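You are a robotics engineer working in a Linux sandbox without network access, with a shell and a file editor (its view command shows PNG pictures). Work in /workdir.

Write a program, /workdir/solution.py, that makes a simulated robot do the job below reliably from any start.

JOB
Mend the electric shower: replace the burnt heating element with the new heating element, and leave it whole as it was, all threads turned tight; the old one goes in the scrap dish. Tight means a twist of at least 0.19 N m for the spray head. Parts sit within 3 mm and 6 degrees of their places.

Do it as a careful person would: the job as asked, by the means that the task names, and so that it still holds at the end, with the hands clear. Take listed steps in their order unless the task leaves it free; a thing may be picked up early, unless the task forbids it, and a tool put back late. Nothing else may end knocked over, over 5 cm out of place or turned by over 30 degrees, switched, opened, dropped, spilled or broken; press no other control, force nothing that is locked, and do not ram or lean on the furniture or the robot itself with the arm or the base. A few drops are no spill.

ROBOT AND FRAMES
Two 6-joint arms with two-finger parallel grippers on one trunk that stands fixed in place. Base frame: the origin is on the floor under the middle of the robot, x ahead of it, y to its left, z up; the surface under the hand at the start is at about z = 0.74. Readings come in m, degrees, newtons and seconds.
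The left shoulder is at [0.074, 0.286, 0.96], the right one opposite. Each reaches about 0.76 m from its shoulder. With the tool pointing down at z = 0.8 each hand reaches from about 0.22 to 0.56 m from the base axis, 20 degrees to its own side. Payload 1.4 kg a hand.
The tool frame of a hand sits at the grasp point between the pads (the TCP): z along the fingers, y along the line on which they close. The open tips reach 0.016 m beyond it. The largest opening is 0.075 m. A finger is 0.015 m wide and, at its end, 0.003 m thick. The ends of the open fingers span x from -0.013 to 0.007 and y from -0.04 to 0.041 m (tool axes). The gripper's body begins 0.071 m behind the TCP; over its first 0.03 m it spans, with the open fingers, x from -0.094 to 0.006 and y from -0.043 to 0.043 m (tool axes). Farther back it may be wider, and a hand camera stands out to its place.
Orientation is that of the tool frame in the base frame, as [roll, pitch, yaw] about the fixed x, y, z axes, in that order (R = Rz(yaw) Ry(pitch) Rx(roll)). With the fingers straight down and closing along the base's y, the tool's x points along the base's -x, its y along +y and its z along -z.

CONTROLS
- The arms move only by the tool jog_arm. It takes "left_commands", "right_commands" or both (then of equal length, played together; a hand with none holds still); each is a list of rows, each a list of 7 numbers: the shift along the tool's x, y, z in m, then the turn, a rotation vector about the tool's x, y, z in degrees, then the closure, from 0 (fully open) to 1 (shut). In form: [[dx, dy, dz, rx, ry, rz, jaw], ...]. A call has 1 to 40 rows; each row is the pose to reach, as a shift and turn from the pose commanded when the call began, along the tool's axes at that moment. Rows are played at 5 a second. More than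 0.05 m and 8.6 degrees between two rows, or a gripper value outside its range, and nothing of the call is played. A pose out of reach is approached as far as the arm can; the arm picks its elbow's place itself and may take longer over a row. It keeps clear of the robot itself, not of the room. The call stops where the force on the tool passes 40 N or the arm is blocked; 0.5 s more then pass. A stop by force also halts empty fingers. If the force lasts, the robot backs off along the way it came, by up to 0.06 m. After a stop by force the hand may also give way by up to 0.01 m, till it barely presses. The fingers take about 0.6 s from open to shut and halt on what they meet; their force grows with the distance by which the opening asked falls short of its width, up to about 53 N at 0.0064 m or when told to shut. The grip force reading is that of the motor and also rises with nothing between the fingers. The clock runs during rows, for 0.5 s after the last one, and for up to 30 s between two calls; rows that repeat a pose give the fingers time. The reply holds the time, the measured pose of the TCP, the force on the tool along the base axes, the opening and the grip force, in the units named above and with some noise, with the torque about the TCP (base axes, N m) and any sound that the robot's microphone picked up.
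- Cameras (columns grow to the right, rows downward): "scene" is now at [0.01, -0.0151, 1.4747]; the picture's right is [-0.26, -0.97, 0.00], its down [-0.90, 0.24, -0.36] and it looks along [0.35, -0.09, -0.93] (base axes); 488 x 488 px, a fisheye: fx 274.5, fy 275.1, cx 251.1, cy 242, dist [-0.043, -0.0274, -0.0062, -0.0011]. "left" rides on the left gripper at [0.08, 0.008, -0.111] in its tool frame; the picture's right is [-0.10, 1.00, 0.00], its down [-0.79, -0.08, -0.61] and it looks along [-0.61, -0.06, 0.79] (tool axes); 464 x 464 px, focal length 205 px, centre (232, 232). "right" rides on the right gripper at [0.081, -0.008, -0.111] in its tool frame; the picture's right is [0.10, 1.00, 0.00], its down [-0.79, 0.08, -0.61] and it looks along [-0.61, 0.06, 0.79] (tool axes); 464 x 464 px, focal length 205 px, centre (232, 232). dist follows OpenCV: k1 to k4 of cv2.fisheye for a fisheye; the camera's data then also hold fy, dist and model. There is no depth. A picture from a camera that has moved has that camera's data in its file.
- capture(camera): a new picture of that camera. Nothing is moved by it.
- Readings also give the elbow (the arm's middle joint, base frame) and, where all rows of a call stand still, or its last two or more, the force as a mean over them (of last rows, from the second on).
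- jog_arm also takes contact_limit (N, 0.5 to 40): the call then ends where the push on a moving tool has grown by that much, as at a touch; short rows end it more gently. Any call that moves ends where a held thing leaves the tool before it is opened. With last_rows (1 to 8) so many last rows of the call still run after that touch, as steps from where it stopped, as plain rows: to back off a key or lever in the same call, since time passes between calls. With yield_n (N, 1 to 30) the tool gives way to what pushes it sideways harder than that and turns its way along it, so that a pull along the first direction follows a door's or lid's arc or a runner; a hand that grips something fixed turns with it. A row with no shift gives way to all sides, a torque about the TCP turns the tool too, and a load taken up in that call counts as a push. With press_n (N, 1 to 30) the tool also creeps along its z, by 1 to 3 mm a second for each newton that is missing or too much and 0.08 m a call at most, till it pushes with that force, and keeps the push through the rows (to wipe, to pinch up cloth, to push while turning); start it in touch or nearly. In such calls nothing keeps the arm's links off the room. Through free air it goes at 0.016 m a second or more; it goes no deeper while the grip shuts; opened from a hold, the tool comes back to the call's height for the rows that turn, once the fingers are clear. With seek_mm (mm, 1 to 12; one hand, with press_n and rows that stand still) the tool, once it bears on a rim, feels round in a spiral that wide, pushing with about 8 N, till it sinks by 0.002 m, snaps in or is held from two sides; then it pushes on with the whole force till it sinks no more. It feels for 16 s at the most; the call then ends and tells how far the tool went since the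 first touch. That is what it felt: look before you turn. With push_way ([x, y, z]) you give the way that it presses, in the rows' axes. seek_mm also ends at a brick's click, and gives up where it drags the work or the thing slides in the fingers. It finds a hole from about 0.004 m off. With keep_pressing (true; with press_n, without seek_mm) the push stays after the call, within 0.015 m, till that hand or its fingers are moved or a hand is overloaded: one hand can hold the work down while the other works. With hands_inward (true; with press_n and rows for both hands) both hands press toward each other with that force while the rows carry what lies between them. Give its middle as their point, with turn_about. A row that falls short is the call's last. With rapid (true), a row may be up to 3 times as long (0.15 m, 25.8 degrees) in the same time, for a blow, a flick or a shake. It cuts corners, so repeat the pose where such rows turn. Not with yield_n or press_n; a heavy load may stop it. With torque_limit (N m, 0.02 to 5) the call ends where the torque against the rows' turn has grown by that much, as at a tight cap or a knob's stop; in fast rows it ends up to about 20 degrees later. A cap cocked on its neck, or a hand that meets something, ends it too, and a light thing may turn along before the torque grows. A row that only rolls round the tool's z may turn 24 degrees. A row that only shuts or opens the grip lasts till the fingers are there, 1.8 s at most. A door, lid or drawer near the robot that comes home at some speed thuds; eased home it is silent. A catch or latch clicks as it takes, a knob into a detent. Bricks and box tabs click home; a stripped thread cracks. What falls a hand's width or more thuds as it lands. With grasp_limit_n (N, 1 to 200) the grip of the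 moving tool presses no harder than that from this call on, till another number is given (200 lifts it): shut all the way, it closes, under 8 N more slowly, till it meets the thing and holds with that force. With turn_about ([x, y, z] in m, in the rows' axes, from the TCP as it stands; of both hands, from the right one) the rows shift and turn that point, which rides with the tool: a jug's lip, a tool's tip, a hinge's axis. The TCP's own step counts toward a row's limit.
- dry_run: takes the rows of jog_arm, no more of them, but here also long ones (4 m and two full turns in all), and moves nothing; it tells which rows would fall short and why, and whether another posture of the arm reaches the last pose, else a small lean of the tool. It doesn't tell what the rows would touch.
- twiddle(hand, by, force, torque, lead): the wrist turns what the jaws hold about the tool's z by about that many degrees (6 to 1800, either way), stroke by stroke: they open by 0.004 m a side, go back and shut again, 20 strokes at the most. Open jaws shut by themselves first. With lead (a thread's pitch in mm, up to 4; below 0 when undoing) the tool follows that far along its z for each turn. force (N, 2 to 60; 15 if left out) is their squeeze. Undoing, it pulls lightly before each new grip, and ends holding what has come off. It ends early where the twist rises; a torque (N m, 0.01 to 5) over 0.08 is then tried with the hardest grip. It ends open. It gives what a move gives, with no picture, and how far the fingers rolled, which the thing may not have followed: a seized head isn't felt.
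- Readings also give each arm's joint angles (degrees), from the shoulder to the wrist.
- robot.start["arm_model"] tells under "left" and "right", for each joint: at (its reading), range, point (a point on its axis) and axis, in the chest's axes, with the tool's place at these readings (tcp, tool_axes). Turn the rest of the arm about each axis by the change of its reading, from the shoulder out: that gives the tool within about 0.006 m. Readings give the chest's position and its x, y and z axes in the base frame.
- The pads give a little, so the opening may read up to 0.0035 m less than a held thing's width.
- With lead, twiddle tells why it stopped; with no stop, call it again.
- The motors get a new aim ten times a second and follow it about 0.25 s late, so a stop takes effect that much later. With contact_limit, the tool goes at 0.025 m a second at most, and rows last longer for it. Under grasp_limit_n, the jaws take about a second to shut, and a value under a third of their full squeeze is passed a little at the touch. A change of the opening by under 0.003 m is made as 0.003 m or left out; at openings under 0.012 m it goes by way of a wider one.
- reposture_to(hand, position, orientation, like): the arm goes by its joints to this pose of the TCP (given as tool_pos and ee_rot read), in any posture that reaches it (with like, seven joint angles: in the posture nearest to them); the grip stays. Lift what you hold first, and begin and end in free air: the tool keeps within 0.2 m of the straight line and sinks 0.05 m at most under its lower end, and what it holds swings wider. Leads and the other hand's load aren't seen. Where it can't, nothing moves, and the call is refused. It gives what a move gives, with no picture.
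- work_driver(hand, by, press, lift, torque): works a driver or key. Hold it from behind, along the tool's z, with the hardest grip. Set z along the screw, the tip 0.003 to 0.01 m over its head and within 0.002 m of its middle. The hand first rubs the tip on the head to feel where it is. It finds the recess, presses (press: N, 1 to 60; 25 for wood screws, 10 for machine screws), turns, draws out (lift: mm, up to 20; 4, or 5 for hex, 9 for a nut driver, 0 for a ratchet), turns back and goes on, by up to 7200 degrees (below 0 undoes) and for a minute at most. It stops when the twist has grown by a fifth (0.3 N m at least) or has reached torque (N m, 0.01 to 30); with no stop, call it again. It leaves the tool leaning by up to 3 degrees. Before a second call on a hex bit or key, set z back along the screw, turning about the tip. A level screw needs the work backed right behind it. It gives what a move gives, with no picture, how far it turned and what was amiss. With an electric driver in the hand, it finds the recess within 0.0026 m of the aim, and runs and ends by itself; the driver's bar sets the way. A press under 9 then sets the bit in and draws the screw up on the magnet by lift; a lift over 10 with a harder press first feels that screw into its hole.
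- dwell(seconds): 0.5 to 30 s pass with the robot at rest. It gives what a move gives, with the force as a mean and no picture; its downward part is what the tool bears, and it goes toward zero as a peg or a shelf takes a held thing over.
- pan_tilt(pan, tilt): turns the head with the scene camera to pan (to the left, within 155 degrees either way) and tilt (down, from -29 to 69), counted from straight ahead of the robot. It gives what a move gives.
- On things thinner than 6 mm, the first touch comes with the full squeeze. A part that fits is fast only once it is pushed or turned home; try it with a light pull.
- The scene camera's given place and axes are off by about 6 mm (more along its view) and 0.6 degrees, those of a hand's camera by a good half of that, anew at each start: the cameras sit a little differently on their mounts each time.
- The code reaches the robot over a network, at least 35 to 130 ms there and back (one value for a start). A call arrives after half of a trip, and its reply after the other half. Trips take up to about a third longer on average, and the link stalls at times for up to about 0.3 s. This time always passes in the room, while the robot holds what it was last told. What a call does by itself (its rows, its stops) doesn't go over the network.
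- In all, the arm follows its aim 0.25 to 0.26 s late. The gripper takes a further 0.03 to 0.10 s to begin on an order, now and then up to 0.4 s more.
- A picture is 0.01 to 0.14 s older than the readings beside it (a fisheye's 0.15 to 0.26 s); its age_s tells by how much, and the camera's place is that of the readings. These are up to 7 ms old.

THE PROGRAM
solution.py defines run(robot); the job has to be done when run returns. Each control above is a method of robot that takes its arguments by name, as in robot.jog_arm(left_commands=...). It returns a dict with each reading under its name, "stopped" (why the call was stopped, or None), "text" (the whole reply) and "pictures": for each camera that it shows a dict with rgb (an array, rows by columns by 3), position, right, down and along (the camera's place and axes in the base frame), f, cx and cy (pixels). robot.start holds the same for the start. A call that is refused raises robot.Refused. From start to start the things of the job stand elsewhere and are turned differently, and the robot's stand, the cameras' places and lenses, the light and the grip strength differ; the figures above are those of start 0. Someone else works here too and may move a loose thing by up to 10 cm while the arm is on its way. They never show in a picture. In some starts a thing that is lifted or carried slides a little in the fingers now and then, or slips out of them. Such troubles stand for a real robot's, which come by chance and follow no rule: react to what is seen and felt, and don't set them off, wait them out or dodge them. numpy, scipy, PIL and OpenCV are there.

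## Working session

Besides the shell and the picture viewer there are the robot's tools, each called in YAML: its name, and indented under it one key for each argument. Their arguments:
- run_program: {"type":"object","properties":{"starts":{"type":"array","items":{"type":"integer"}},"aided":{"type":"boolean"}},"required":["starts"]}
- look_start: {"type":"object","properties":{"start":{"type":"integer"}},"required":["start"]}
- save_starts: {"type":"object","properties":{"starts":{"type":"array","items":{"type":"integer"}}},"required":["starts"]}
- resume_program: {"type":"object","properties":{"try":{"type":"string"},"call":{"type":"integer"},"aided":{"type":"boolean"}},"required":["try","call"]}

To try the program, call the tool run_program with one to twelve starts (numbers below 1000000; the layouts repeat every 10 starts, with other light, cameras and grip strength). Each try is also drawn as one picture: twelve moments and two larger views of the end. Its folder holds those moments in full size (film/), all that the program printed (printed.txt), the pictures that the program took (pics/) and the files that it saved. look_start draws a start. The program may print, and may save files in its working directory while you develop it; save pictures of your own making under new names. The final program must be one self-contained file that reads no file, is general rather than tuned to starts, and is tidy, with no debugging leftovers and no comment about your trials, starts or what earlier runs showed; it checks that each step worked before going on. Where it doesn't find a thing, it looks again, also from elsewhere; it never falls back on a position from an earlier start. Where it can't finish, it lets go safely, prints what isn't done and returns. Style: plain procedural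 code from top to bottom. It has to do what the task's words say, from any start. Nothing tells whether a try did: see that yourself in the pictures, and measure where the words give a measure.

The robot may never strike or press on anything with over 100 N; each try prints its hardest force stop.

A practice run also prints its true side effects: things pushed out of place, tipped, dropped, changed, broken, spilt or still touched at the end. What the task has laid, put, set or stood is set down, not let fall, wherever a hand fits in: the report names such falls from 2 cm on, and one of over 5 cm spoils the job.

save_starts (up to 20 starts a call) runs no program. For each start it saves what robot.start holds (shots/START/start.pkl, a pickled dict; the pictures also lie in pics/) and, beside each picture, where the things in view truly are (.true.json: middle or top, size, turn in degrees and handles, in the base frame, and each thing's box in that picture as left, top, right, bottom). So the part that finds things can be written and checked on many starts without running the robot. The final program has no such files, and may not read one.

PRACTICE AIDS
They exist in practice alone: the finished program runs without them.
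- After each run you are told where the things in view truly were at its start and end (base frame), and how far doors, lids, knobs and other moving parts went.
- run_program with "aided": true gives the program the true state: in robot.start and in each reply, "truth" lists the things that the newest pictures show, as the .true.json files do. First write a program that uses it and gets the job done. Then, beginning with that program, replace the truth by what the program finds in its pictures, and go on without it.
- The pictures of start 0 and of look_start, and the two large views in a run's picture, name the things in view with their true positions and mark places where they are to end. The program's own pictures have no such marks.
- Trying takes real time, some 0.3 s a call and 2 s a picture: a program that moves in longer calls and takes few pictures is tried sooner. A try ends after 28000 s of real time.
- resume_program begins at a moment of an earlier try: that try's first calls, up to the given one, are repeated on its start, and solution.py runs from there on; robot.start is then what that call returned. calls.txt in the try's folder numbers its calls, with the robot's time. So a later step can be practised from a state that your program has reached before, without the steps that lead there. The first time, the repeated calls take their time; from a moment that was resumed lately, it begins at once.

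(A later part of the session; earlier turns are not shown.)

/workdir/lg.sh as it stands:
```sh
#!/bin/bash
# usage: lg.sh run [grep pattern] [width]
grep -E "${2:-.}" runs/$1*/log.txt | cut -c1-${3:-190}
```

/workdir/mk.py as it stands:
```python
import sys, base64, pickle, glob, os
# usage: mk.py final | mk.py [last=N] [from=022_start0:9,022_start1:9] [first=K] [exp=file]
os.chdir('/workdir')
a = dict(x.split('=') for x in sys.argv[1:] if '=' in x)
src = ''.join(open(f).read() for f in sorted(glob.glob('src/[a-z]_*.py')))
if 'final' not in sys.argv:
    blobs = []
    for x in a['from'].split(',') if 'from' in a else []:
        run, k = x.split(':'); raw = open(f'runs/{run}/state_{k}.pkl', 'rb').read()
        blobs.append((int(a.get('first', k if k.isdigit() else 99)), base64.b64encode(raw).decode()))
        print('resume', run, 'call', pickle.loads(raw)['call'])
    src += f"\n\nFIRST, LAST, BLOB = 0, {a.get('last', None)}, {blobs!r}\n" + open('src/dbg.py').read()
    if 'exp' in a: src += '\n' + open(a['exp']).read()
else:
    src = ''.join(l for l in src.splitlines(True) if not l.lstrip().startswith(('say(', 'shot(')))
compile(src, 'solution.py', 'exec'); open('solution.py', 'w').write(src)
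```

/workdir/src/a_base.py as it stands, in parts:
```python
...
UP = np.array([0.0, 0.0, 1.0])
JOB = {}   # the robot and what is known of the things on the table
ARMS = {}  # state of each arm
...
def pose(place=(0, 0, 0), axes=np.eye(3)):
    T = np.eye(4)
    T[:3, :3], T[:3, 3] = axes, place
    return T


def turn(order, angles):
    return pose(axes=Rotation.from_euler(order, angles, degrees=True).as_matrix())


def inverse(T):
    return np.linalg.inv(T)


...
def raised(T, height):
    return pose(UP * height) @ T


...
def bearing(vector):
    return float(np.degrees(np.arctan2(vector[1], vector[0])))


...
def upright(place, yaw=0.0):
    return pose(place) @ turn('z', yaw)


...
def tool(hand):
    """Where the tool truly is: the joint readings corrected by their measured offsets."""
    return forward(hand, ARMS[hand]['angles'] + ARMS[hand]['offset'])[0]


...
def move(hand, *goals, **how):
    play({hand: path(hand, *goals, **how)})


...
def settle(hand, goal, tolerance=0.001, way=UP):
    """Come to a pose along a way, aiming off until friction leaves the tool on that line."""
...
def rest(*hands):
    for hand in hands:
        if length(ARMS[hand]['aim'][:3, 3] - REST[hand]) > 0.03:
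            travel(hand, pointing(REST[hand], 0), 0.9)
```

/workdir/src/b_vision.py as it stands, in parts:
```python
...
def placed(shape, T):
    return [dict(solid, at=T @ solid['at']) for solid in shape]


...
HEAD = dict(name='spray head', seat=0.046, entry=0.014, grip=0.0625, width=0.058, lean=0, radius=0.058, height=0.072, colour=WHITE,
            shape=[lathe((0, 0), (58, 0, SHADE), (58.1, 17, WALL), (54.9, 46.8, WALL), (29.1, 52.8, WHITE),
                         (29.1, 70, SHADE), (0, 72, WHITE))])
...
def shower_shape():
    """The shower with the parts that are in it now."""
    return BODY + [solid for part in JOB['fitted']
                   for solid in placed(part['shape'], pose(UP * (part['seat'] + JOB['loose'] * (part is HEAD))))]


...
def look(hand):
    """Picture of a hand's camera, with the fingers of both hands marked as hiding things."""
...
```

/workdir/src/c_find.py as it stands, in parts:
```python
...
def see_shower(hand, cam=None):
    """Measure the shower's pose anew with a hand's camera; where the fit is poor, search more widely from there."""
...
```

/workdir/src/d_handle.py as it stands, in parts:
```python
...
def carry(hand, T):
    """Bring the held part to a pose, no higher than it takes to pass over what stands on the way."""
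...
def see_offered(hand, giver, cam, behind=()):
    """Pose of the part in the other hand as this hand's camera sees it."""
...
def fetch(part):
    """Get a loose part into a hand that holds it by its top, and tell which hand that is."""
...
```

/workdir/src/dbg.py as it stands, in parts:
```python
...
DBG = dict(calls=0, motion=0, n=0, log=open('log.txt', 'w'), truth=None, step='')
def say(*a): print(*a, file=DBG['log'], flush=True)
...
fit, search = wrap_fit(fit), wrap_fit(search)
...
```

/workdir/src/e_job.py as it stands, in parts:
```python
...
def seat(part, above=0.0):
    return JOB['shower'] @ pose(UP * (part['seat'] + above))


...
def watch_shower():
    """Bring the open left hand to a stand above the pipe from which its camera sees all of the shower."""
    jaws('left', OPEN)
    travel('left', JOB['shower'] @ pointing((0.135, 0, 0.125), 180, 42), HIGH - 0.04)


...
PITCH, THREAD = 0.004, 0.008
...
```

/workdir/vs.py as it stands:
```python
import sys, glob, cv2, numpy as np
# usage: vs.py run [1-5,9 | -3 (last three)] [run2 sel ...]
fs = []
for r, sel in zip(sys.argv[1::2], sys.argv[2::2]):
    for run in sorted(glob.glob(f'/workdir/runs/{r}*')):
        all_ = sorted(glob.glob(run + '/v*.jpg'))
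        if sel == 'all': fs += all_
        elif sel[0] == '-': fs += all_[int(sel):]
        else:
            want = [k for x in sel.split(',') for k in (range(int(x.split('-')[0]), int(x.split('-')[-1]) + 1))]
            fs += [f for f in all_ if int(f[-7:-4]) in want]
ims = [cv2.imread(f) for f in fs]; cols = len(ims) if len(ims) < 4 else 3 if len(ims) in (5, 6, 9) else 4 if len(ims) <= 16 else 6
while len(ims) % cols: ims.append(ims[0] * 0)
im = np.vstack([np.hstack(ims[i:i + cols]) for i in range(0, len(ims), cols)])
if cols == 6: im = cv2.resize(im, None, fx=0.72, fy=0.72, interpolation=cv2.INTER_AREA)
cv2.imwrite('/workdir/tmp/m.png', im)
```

```bash
cd /workdir && cat > tmp/t1.py <<'EOF'
import re, numpy as np
np.set_printoptions(precision=1, suppress=True, linewidth=200)
num = lambda s: np.array([float(x) for x in re.findall(r'-?\d+\.?\d*', s)])
for s in (6, 8, 9, 5):
    L = open(f'runs/037_start{s}/log.txt').read().splitlines(); R = []
    for i, l in enumerate(L):
        if l.startswith('   set_in spray'):
            mv = [x for x in L[max(0, i - 8):i] if x.startswith('  #')][-2:]
            P = [re.search(r'p\[(.*?)\] lag\[(.*?)\]\[(.*?)\] F\[(.*?)\] T\[(.*?)\]', x) for x in mv]
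            R.append([[num(g) for g in p.groups()] for p in P] + [num(l[20:])])
    end = R[-1][1][0]; print('start', s)
    for h, t, v in R: print('  off', (t[0] - end), 'cmd', (h[0] - h[1] - end)[:2], 'hover-touch', (t[0] - h[0])[:2], 'drot', (t[2] - h[2])[:2], 'T', t[4][:2] * 100, 'F', t[3], 'vis', v[1:4])
EOF
python3 - < tmp/t1.py
```

```text
start 6
  off [ 3.2 -0.1  6.2] cmd [ 4.2 -0.4] hover-touch [-1.4 -0.5] drot [ 0.2 -0.1] T [-27.  23.] F [2.5 1.  9.7] vis [ 1.9 -2.2 15.8]
  off [-0.1 -1.4  5.5] cmd [ 1.3 -1.2] hover-touch [0.2 0.3] drot [ 0.9 -0.5] T [17. -6.] F [1.1 0.1 5.6] vis [ 0.3  1.5 14.9]
  off [-0.5 -1.4  5.1] cmd [ 2.2 -0.6] hover-touch [-2.1 -0.8] drot [ 0.9 -0.1] T [-6. 28.] F [1.7 1.3 6.7] vis [ 2.8  2.7 14.8]
  off [ 2.8 -1.   6.2] cmd [ 4.4 -1.6] hover-touch [-0.1 -1.2] drot [ 0.6 -0.5] T [-28.  12.] F [2.  0.6 6.7] vis [ 2.2 -1.1 15.4]
  off [ 2.8 -2.2  6.3] cmd [ 3.8 -2.4] hover-touch [-0.5 -0.7] drot [ 0.4 -0.5] T [-23.  17.] F [0.8 1.7 6.9] vis [ 0.3 -0.8 15.2]
  off [ 1.3 -1.8  5.9] cmd [ 4.  -1.9] hover-touch [-2.1 -0.2] drot [ 0.5 -0.8] T [-13.  13.] F [-1.9 -2.2  4.8] vis [ 0.4 -0.4 15.6]
  off [ 1.9 -1.2  6. ] cmd [ 2.7 -0.6] hover-touch [-1.6 -1.4] drot [ 0.4 -0.3] T [-20.  20.] F [2.5 1.4 8.1] vis [-0.5 -1.2 15.3]
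  off [ 1.  -1.8  5.7] cmd [ 1.9 -0.9] hover-touch [-0.6 -0.8] drot [ 0.6 -0.3] T [-15.  32.] F [3.3 2.2 9.8] vis [ 0.7  0.6 15.2]
  off [2.2 0.3 5.8] cmd [3.1 0.7] hover-touch [ 0.1 -0.4] drot [ 0.5 -0.4] T [-30.  19.] F [2.5 0.4 9. ] vis [ 1.1 -1.4 15.2]
  off [0. 0. 0.] cmd [0.6 0. ] hover-touch [ 0.4 -0.3] drot [ 0.5 -0.6] T [ -3. -25.] F [0.2 0.8 5.8] vis [1.6 1.8 9.1]
start 8
  off [4.5 0.4 5.5] cmd [5.5 0.6] hover-touch [-0.9 -1.5] drot [ 0.7 -0.4] T [-16.  20.] F [-1.4  0.6  4.1] vis [ 0.3 -4.3 15.3]
  off [-0.1  1.1  4.5] cmd [ 1.3 -0.1] hover-touch [-1.5  1.2] drot [ 1.2 -0.3] T [14. 20.] F [2.6 0.6 7.8] vis [ 2.8  0.6 14.6]
  off [1.8 0.4 4. ] cmd [ 2.2 -1.5] hover-touch [2.6 0.6] drot [ 0.8 -1.1] T [  4. -15.] F [-0.5  0.2  4.6] vis [ 1.6 -1.3 14.1]
  off [-1.  -0.4  4.7] cmd [ 1.6 -2.7] hover-touch [-0.9  1.3] drot [ 0.5 -0.7] T [29. -1.] F [1.8 2.2 6.6] vis [ 2.6  1.8 15. ]
  off [ 2.  -1.5  4.9] cmd [ 3.2 -3.5] hover-touch [-0.4  0.1] drot [ 0.7 -0.1] T [ 2. 25.] F [ 0.3 -0.2  6.4] vis [-0.5 -0.8 14.7]
  off [ 1.2 -1.9  4.4] cmd [ 3.3 -2.7] hover-touch [-0.4 -0.4] drot [ 1.  -0.2] T [10. 18.] F [-0.4 -1.4  3.9] vis [ 1.   0.6 14.8]
  off [ 0.9 -2.7  4.6] cmd [ 2.9 -2.2] hover-touch [-0.8 -1. ] drot [ 1.2 -0.3] T [ 2. 12.] F [-1.5 -3.9  3.8] vis [-0.   0.5 15.2]
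  off [ 1.  -1.2  4.8] cmd [ 3.3 -2.5] hover-touch [-0.8  0.1] drot [ 0.9 -0.5] T [-1. 31.] F [1.5 0.7 6.9] vis [-0.5  0.3 14.7]
  off [ 2.8 -0.5  4.8] cmd [ 4.  -0.4] hover-touch [ 0.3 -1. ] drot [ 0.5 -0.2] T [-17.  33.] F [3.7 2.3 9.5] vis [-0.5 -1.3 14.8]
  off [0. 0. 0.] cmd [ 1.3 -0.2] hover-touch [-0.2 -0.2] drot [ 0.7 -0.6] T [-32.  17.] F [2.8 1.1 8.2] vis [0.8 0.3 9.9]
start 9
  off [3.3 2.5 6.1] cmd [4.5 2. ] hover-touch [-1.1  0.4] drot [ 0.5 -0.3] T [-19.  28.] F [4.1 2.6 6.8] vis [ 1.8 -4.3 15.5]
  off [-1.6  0.1  5.7] cmd [0.6 0.6] hover-touch [-0.6 -0.8] drot [ 1.  -0.8] T [-3. 21.] F [2.5 2.5 4.4] vis [ 0.   0.9 14.7]
  off [-0.8  1.5  5.6] cmd [1.1 1.2] hover-touch [-1.1  0.2] drot [ 0.4 -0.6] T [-4. 28.] F [0.5 1.2 5.8] vis [ 1.1 -0.7 15.3]
  off [-0.1  1.1  5.7] cmd [0.6 1.1] hover-touch [ 0.1 -0.5] drot [ 0.7 -0.6] T [-6. 32.] F [3.4 2.2 6.9] vis [ 1.2 -0.6 15.1]
  off [-2.1  0.9  5. ] cmd [0.2 0.9] hover-touch [-1.2 -0.6] drot [ 0.5 -0.2] T [-1. 23.] F [1.1 0.8 4.3] vis [ 2.   1.5 14.8]
  off [0.2 0.1 4.9] cmd [2.4 0.4] hover-touch [-0.4 -0.6] drot [ 0.5 -0.6] T [-12.  24.] F [-0.9 -1.1  4.2] vis [ 1.9 -0.1 14.9]
  off [0.4 1.1 5.9] cmd [1.7 0.3] hover-touch [-0.4 -1.1] drot [ 0.6 -0.6] T [-21.  33.] F [3.1 1.8 6.6] vis [ 1.8 -1.  15.1]
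  off [0. 0. 0.] cmd [ 1.6 -1.7] hover-touch [0.6 0.6] drot [ 0.5 -0.5] T [ 10. -13.] F [0.1 0.6 2.8] vis [0.6 1.1 9.1]
start 5
  off [ 1.1 -2.7  0.4] cmd [ 1.8 -1.9] hover-touch [-0.4 -0.3] drot [ 0.5 -0.3] T [-12.  25.] F [ 0.1 -0.2  7.5] vis [-0.3 -2.3 16.1]
  off [-2.7 -3.6  0. ] cmd [-1.5 -2.1] hover-touch [-1.1 -0.1] drot [ 1.3 -0.6] T [13. 25.] F [ 1.6 -0.2  7.7] vis [ 1.8  1.8 15.9]
  off [-1.7 -1.5 -0.2] cmd [-0.3 -1.6] hover-touch [-0.8 -0.8] drot [ 0.5 -0.2] T [-11.  33.] F [1.9 0.2 8.3] vis [ 2.3  0.3 15.3]
  off [-1.9 -1.9  0. ] cmd [ 0.2 -2.2] hover-touch [-0.9 -0.5] drot [ 0.5 -0.3] T [-17.  28.] F [ 2.8  2.5 10.3] vis [ 2.5  1.1 15.4]
  off [-0.3 -1.5  0. ] cmd [ 1.2 -2.6] hover-touch [-0.2 -0.7] drot [ 0.4 -0.6] T [-22.  15.] F [-0.1  0.5  8.3] vis [ 0.6 -1.5 15.7]
  off [-0.6 -0.8  0.1] cmd [ 0.9 -2.3] hover-touch [-1.1  0.3] drot [ 0.5 -0.5] T [-26.  19.] F [3.9 3.5 8.7] vis [ 0.5 -1.3 15.7]
  off [-1.4 -1.3 -0.1] cmd [-1.  -1.3] hover-touch [-0.2 -0.6] drot [ 0.5 -0.3] T [-18.  26.] F [3.1 2.5 9.4] vis [ 2.6  0.1 15.7]
  off [-1.6 -2.3 -0.1] cmd [-0.4 -3.1] hover-touch [-0.4 -0.5] drot [ 0.6 -0.3] T [-11.  29.] F [2.5 1.3 7.2] vis [ 1.2  0.9 15.2]
  off [-0.4 -2.   0.1] cmd [ 1.  -1.7] hover-touch [ 0. -1.] drot [ 0.8 -1. ] T [-29.  17.] F [1.2 0.4 6.9] vis [-0.6 -1.2 15.3]
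  off [-2.4 -0.3 -0.2] cmd [-1.9 -1.2] hover-touch [-1.   0.2] drot [ 0.4 -0.3] T [-19.  30.] F [1.6 1.7 7.9] vis [ 2.5  0.6 15.3]
  off [-1.2 -1.7 -0.1] cmd [ 0.5 -2.8] hover-touch [-0.6 -0.2] drot [ 0.6 -0.4] T [-22.  27.] F [1.4 1.3 9.7] vis [ 2.4  0.4 15.6]
  off [0. 0. 0.] cmd [ 0.4 -1.3] hover-touch [-0.1  0.3] drot [ 0.6 -0.5] T [-26.  19.] F [2.8 1.1 8.1] vis [ 1.2 -1.9 15.2]
```

```bash
cd /workdir && cat > tmp/x3.py <<'EOF'
def tr_():
    JOB['robot'].capture(camera='left'); tr = {t['name']: t for t in DBG['truth'] if 'centre' in t}; h, s = tr['spray head'], tr['electric shower']
    ax = np.array(s['centre'][:2]) + 0.0176 * np.array([np.cos(np.radians(s['yaw'])), np.sin(np.radians(s['yaw']))])
    return f"{(np.array(h['centre'][:2]) - ax) @ JOB['shower'][:2, :2] * 1000} z{h['centre'][2] * 1000:.0f} t{h['tilt']}/{s['tilt']}"
def experiment():
    hand = fetch(HEAD); rest('left'); watch_shower(); see_shower('left'); JOB['loose'] = THREAD
    for ex, ey, tl, far in [(0, 0, 6, -8), (0, 2.5, 6, -8), (0, -2.5, 6, -8), (0, 0, 8, -8), (-2.5, 2.5, 8, -8), (2.5, -2.5, 8, -8)]:
        carry(hand, seat(HEAD, 0.03))
        T = inverse(seat(HEAD)) @ see_offered('left', hand, look('left'), placed(shower_shape(), JOB['shower']))
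        hold = inverse(seat(HEAD) @ T) @ tool(hand)
        at = lambda x, z, a: seat(HEAD, z / 1000) @ pose(((x + ex) / 1000, ey / 1000, 0)) @ turn('y', a) @ hold
        fix = settle(hand, at(5, 26, tl), 0.001); out = [tr_()]
        move(hand, fix @ at(5, 12, tl), push=-1.5 * UP, step=0.003); out.append(tr_())
        move(hand, fix @ at(far, 11, tl), push=-1.5 * UP, step=0.002); out.append(tr_())
        move(hand, fix @ at(far, 5, -1), push=-1.5 * UP, step=0.002, swing=1); out.append(tr_())
        move(hand, fix @ at(-2, 3, 0), push=-3 * UP, step=0.002); out.append(tr_())
        say('RES', ex, ey, tl, ' | '.join(out))
        move(hand, raised(ARMS[hand]['aim'], 0.025), step=0.008)
        carry(hand, upright((0.33, -0.2, 0.86), bearing(seat(HEAD)[:3, 0]))); see_shower('left')
EOF
python3 mk.py from=037_start5:12,037_start6:12,037_start8:12 first=12 last=12 exp=tmp/x3.py
```

```text
resume 037_start5 call 297
resume 037_start6 call 331
resume 037_start8 call 305
```

resume_program:
  try: "037_start5"
  call: 297
  aided: true

```text
start 5: the program ran to its end; ended at 552 s after 112 calls; force stops 0; side effects: wj spray is still touched; picture: runs/040_start5/film.png
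truly, at the start (base frame, m): electric shower middle [0.493, -0.101, 0.77], turned -110.0 degrees; new heating element middle [0.497, -0.357, 0.771], turned -100.0 degrees; spray head middle [0.487, -0.117, 0.822], turned -110.0 degrees; scrap dish top [0.505, 0.119, 0.744], turned -93.0 degrees; scrap dish middle [0.505, 0.119, 0.752], turned -93.0 degrees; card holder middle [0.497, -0.357, 0.747], turned -100.0 degrees
truly, at the end (base frame, m): electric shower middle [0.381, -0.032, 0.77], turned -66.0 degrees; baffle plate middle [0.389, -0.048, 0.828], turned -61.0 degrees; heating chamber middle [0.389, -0.048, 0.793], turned -66.0 degrees; spray head middle [0.332, -0.201, 0.898], turned 7.0 degrees; burnt heating element middle [0.495, 0.116, 0.757], turned -47.0 degrees; scrap dish top [0.505, 0.119, 0.744], turned -93.0 degrees; scrap dish middle [0.505, 0.119, 0.752], turned -93.0 degrees; card holder middle [0.494, -0.357, 0.747], turned -100.0 degrees
The shower is mended.
```

```bash
cd /workdir && ./lg.sh 040 "RES|Error|TROUBLE" 200
```

```text
RES 0 0 6 [ 5.5 -0.3] z846 t6/0 | [4.6 0. ] z834 t6/0 | [ 2.4 -0.1] z833 t5/0 | [-2.6  1.3] z832 t2/2 | [-1.3  1.8] z831 t2/2
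RES 0 2.5 6 [6.8 2.5] z845 t6/0 | [6.4 1.9] z834 t6/0 | [1.5 0.9] z833 t4/0 | [-2.6  1.7] z832 t3/1 | [-0.8  0.8] z831 t2/0
RES 0 -2.5 6 [ 6.1 -3.5] z846 t6/0 | [ 7.7 -0.4] z834 t6/0 | [ 2.9 -1.2] z834 t5/0 | [-1.6 -1. ] z831 t2/2 | [-1.2 -0.1] z830 t0/0
RES 0 0 8 [8.6 2. ] z844 t8/0 | [ 8.7 -0.2] z833 t8/0 | [ 4.7 -1.7] z841 t7/0 | [-3.4 -0.1] z838 t3/3 | [-1.6 -1. ] z837 t2/2
RES -2.5 2.5 8 [6.4 1.9] z847 t8/0 | [2.8 1.7] z834 t7/0 | [2.8 1.7] z833 t6/0 | [-3.5  1.2] z832 t4/2 | [-2.2  1.7] z832 t3/1
RES 2.5 -2.5 8 [12.9 -3.5] z847 t7/0 | [12.2 -0. ] z833 t8/0 | [3.7 0.5] z836 t7/0 | [-1.7  0.9] z832 t2/0 | [-1.3  1.8] z831 t2/0
```

```bash
cd /workdir && for s in 0 1 2 3 4 5 6 7 8 9; do echo -n "$s: "; awk '/pull_out l n2 /{n++; if($0~/pop/){match($0,/F\[[^]]*\]/); printf "F=%d left%s; ", 4+4*n, substr($0,RSTART,RLENGTH); n=0}}' runs/037_start$s/log.txt; echo; done; ./lg.sh 037_start7 "." 330 | grep -B3 -m1 TROUBLE; ./lg.sh 037_start6 "." 130 | awk '/^== 9 /,/^== 10 /' | grep -E "^v|TROU|^==" | grep -v pins | head -30; ./lg.sh 037_start9 "." 230 | grep -B2 -A1 TROUBLE
```

```text
0: F=20 leftF[-0.1, -1.2, 19.5]; F=12 leftF[0.3, -2.4, 13.3]; 
1: F=24 leftF[3.0, -7.6, 18.2]; F=16 leftF[0.7, -4.0, 10.9]; 
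2: F=16 leftF[0.4, -4.0, 13.5]; F=12 leftF[0.2, -2.7, 13.7]; 
3: F=24 leftF[1.8, -8.9, 17.4]; F=24 leftF[2.8, -7.5, 16.2]; 
4: F=24 leftF[3.8, -8.8, 15.7]; F=24 leftF[-1.3, -6.8, 19.2]; 
5: F=20 leftF[1.6, -6.2, 15.8]; F=16 leftF[-0.3, -2.6, 14.4]; 
6: F=12 leftF[2.1, -2.1, 10.5]; F=20 leftF[0.8, -5.1, 16.9]; 
7: F=20 leftF[2.8, -6.9, 15.0]; F=20 leftF[2.7, -7.0, 15.8]; 
8: F=24 leftF[3.2, -5.3, 19.3]; F=16 leftF[1.1, -2.3, 12.4]; 
9: F=20 leftF[4.1, -5.8, 12.3]; F=16 leftF[-1.5, -3.8, 13.0]; 
  #361 t525 screw_on_head/twist_tight/stroke r n1 p[372.8 -42.4 857.8] lag[-1.1  0.2  3. ][ 0.2 -0.2  4.4] F[-3.8, -3.2, -0.3] T[0.14, -0.07, 0.61] w0.057 
   loose 0.0
  #362 t526 screw_on_head/let_go/jaws r n1 p[373.  -42.  858.3] lag[-0.9  0.6  3.5][ 0.3 -0.3  4.6] F[-0.2, 0.0, -0.6] T[-0.02, 0.01, 0.01] w0.0749 right hand out of reach, approached as far as the arm can: row 1 (row 1: the arm can't take that pose from this posture; short by 0.0 m and 4.0 degrees)
TROUBLE screw the spray head tight a move was stopped: out of reach
== 9 call 190 t=281.4 electric  [0.374, -0.039, 0.77] y-77.0 t0 [0.74, 0.8] | baffle pl [0.45, -0.324, 0.752] y-93.0 t0 [0.74, 0.7
v31 pick_up/locate/see_loose share 0.77 [ 569.4 -136.6  753.5] yaw-122.5 tilt[-30.  -48.8]
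v32 pick_up/locate/see_loose share 0.77 [ 569.2 -136.8  753.8] yaw-122.3 tilt[-30.1 -48.7]
v33 fetch/pick_up/see_loose share 0.80 [ 568.9 -136.4  752.4] yaw-122.0 tilt[-29.4 -49.2]
v34 fetch/pick_up/see_loose share 0.80 [ 569.  -136.2  752.3] yaw-122.5 tilt[-29.4 -49.2]
v35 fetch/pick_up/see_held share 0.83 [ 565.8 -138.4  779.2] yaw173.1 tilt[-29.6 -49.1]
v36 turn_round/set_down/see_held share 0.79 [489.1 -88.4 767.5] yaw154.1 tilt[ 36.2 -44.4]
v37 fetch/pick_up/see_loose share 0.73 [495.3 -88.9 752.9] yaw170.3 tilt[ 36.5 -44.1]
v38 fetch/pick_up/see_loose share 0.74 [495.3 -88.9 753. ] yaw157.4 tilt[ 36.5 -44.1]
v39 fetch/pick_up/see_held share 0.79 [491.7 -89.3 779.4] yaw-144.1 tilt[ 36.6 -44.1]
v40 turn_round/set_down/see_held share 0.80 [491.9 -88.8 771.1] yaw-105.2 tilt[ 36.5 -44.2]
v41 fetch/pick_up/see_loose share 0.77 [491.9 -94.2 751.2] yaw-89.8 tilt[ 36.  -44.6]
v42 fetch/pick_up/see_loose share 0.77 [491.9 -94.2 751.2] yaw-92.7 tilt[ 36.  -44.6]
v43 fetch/pick_up/see_held share 0.77 [489.7 -95.1 776. ] yaw-74.9 tilt[ 35.9 -44.6]
v44 fetch/hand_over/see_held share 0.80 [449.4 -13.6 848. ] yaw89.5 tilt[ 0.5 49.7]
v45 fetch/hand_over/see_offered share 0.57 [447.7 -39.9 840.9] yaw89.6 tilt[ 0.8 49.5]
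v46 fetch/hand_over/see_held share 0.58 [445.6 -52.6 841.3] yaw90.1 tilt[ 2.1 49.7]
TROUBLE fit the new element the new element cannot be taken the right way round
== 9r2 call 260 t=356.2 electric  [0.374, -0.039, 0.77] y-77.0 t0 [0.74, 0.8] | baffle pl [0.45, -0.324, 0.752] y-93.0 t0 [0.74, 0
v50 set_in/see_both/see_shower share 0.79 [379.3 -52.  741.2] yaw103.9 tilt[-0.1 -0.2]
v51 set_in/see_both/see_held share 0.57 [384.3 -50.2 789.3] yaw100.6 tilt[-0.6  1.9]
v52 set_in/see_both/see_shower share 0.77 [378.5 -51.1 740.4] yaw103.9 tilt[-0.1 -0.3]
v53 set_in/see_both/see_held share 0.62 [378.8 -52.  765.3] yaw103.8 tilt[ 0.2 -0.8]
v54 fit_part/leave_seated/see_shower share 0.75 [379.8 -48.8 742. ] yaw104.0 tilt[ 0.2 -0.7]
== 10 call 279 t=387.4 electric  [0.374, -0.039, 0.77] y-78.0 t0 [0.74, 0.8] | baffle pl [0.45, -0.324, 0.752] y-93.0 t0 [0.74, 0.
v15 park/set_down/see_held share 0.76 [ 321.8 -267.5  752.6] yaw96.7 tilt[-0.1 -0.1]
  #93 t160 put_aside/park/set_down r n4 p[ 344.8 -262.7  829.6] lag[-0.3  1.  13.8][-0.1 -0.   0.1] F[-0.2, 0.2, -0.1] T[0.0, 0.03, 0.03] w0.0 stopped in row 4 (right hand): the held thing left the tool; the commanded pose is now 
TROUBLE take off the spray head a move was stopped: stopped in row 4 (right hand): the held thing left the tool; the commanded pose is now the measured one
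  #94 t160 get_clear l n1 p[368.4  48.3 782. ] lag[ 1.6 -0.1  2. ][-0.1 -0.3  0.5] F[0.7, -0.3, -0.1] T[-0.01, -0.06, -0.01] w0.0261 
--
v63 fetch/pick_up/see_held share 0.69 [ 287.1 -420.7  767.3] yaw62.6 tilt[0.6 0.3]
  #289 t396 fit_part/set_in/carry r n24 p[ 316.4 -412.7  869.9] lag[ -77.3 -401.1   -4.5][ -2.9   0.4 -43.5] F[0.9, -0.7, -1.2] T[0.01, -0.04, 0.03] w0.0 stopped in row 5 (right hand): the held thing left the tool; the commanded p
TROUBLE fit the baffle plate a move was stopped: stopped in row 5 (right hand): the held thing left the tool; the commanded pose is now the measured one
  #290 t397 get_clear l n1 p[259.6 339.5 981.5] lag[-0.6 -2.4  0.7][-0.4 -0.6  0.3] F[0.1, 0.1, -0.5] T[0.03, 0.03, 0.01] w0.0749 
```

```bash
cd /workdir && for s in 1 6 8; do ./lg.sh 037_start$s "hand_over|held (bef|aft)" 150 | grep -vE "jaws|carry"; done; python3 vs.py 037_start6 44-46 037_start1 $(grep -E "^v.*hand_over" runs/037_start1/log.txt | awk '{printf "%s%s", (NR>1?",":""), substr($1,2)}') 037_start8 $(grep -E "^v.*hand_over" runs/037_start8/log.txt | awk '{printf "%s%s", (NR>1?",":""), substr($1,2)}')
```

```text
v31 fetch/hand_over/see_held share 0.75 [452.4 -10.5 850. ] yaw86.2 tilt[-0.9 50. ]
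  #198 t292 fetch/hand_over/travel l n19 p[464.9  82.5 883.8] lag[-0.9  1.3 -0.2][0.2 0.4 0.4] F[-0.6, -0.1, 0.3] T[0.05, 0.05, 0.03] w0.049 
v32 fetch/hand_over/see_offered share 0.66 [454.6 -13.6 846.2] yaw86.5 tilt[-0.5 50.2]
  #200 t294 fetch/hand_over/settle l n2 p[468.7  61.  874.5] lag[-0.4  0.6  1.6][-0.2 -0.  -0.2] F[2.1, 0.9, 0.1] T[-0.01, 0.01, -0.01] w0.049 
  #201 t295 fetch/hand_over/settle l n2 p[469.1  60.7 873.8] lag[-0.4  0.8  2.1][-0.3  0.  -0.3] F[-0.1, 0.6, 0.9] T[-0.03, 0.01, 0.0] w0.049 
  #202 t295 fit_part/fetch/hand_over l n1 p[470.7  38.6 867.9] lag[0.5 0.9 4.5][-0.3 -0.3 -0. ] F[-0.4, 0.8, 0.4] T[0.02, 0.02, 0.0] w0.049 
  #205 t298 fit_part/fetch/hand_over r n2 p[465.  -56.  899.4] lag[ 0.  -0.3 -4.2][-0.5  0.6 -0. ] F[-0.6, 0.4, -1.2] T[-0.02, -0.03, -0.06] w0.0485 
   held before [-0.7 -1.1  3.5]
v33 fetch/hand_over/see_held share 0.60 [455.1 -18.7 846.5] yaw90.7 tilt[ 0.6 49.7]
   held after [-3.3  0.3  8.2]
v44 fetch/hand_over/see_held share 0.80 [449.4 -13.6 848. ] yaw89.5 tilt[ 0.5 49.7]
  #245 t343 fetch/hand_over/travel l n19 p[453.6  54.4 888.4] lag[1.6 0.4 0.9][ 0.3 -0.2  0.1] F[-1.6, 1.2, 1.0] T[-0.01, -0.04, 0.0] w0.049 
v45 fetch/hand_over/see_offered share 0.57 [447.7 -39.9 840.9] yaw89.6 tilt[ 0.8 49.5]
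  #247 t345 fetch/hand_over/settle l n3 p[449.7   9.3 879.2] lag[0.3 0.6 3.9][-0.2 -0.4 -0.1] F[-1.0, 0.8, 0.4] T[-0.01, -0.01, -0.01] w0.049 
  #248 t346 fetch/hand_over/settle l n2 p[448.8  10.  873.6] lag[-0.3  1.8  1.4][-0.2 -0.1 -0. ] F[0.4, 0.4, 1.3] T[-0.01, 0.06, -0.05] w0.049 
  #249 t347 fetch/hand_over/settle l n2 p[446.7   9.1 872. ] lag[-2.8  2.  -1.6][ 0.3  0.6 -0.1] F[-1.5, 0.9, 1.2] T[-0.1, -0.08, -0.03] w0.0491 
  #250 t348 fetch/hand_over/settle l n2 p[449.2   8.  875.1] lag[-2.5  1.2 -1.2][ 0.3  0.5 -0.1] F[-0.1, 1.6, 0.2] T[-0.08, -0.03, 0.0] w0.0491 
  #251 t348 fit_part/fetch/hand_over l n1 p[454.3  -4.5 872.5] lag[ 3.5 10.4  3.5][-0.5  0.5  0.2] F[-0.8, 6.1, 0.8] T[-0.33, -0.08, -0.09] w0.0492 
  #254 t351 fit_part/fetch/hand_over r n2 p[448.5 -53.1 914.5] lag[-0.  -0.2 -1.9][-0.3  0.2 -0. ] F[2.8, 0.9, -0.6] T[-0.05, -0.01, -0.01] w0.049 
   held before [-1.6 -4.7 11.7]
v46 fetch/hand_over/see_held share 0.58 [445.6 -52.6 841.3] yaw90.1 tilt[ 2.1 49.7]
   held after [-4.1 -0.4 16.8]
v35 fetch/hand_over/see_held share 0.69 [450.3 -12.4 856. ] yaw87.1 tilt[-0.7 50.9]
  #219 t316 fetch/hand_over/travel l n19 p[460.2  85.6 884.6] lag[-0.4  1.5  0.9][0.1 0.  0.3] F[-4.2, -0.4, 0.3] T[0.04, -0.03, 0.03] w0.049 
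v36 fetch/hand_over/see_offered share 0.62 [449.4 -21.3 856.3] yaw87.9 tilt[ 0.1 50.4]
  #221 t318 fetch/hand_over/settle l n3 p[461.4  57.7 881.1] lag[-0.3  1.2  2.1][-0.1 -0.1 -0.1] F[-1.8, -0.7, -0.5] T[-0.06, 0.0, -0.03] w0.049 
  #222 t318 fetch/hand_over/settle l n2 p[462.2  57.6 880.6] lag[0.3 2.1 3.3][-0.3 -0.3  0.1] F[1.2, 0.2, -0.9] T[-0.05, 0.05, 0.01] w0.049 
  #223 t320 fetch/hand_over/settle l n2 p[462.5  55.7 879.9] lag[1.  1.1 3.9][-0.4 -0.6  0.1] F[0.6, 0.0, 0.2] T[-0.02, -0.01, -0.01] w0.049 
  #224 t320 fetch/hand_over/settle l n2 p[460.2  56.5 877.2] lag[-0.6  1.2  2. ][-0.   0.1  0.2] F[-1.2, 0.8, 0.6] T[-0.01, 0.01, -0.01] w0.049 
  #225 t321 fetch/hand_over/settle l n2 p[461.4  56.7 878. ] lag[-0.6  1.4  1.4][0.1 0.3 0.2] F[0.2, 0.2, -0.1] T[0.0, 0.04, -0.03] w0.049 
  #226 t322 fit_part/fetch/hand_over l n1 p[461.4  34.4 871.1] lag[-1.4  1.1  1.6][ 0.1  0.1 -0.3] F[-0.9, 1.1, 0.1] T[0.02, 0.02, -0.02] w0.049 
  #229 t325 fit_part/fetch/hand_over r n2 p[459.5 -30.8 916.4] lag[-1.2  2.6 -5.5][-0.1  0.6 -0.2] F[1.5, 0.6, -1.2] T[0.0, -0.02, -0.02] w0.0484 
   held before [-1.  -1.1  2.9]
v37 fetch/hand_over/see_held share 0.62 [449.9 -25.8 856.9] yaw89.7 tilt[ 0.6 48.9]
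   held after [-5.1 -0.2  7.4]
```

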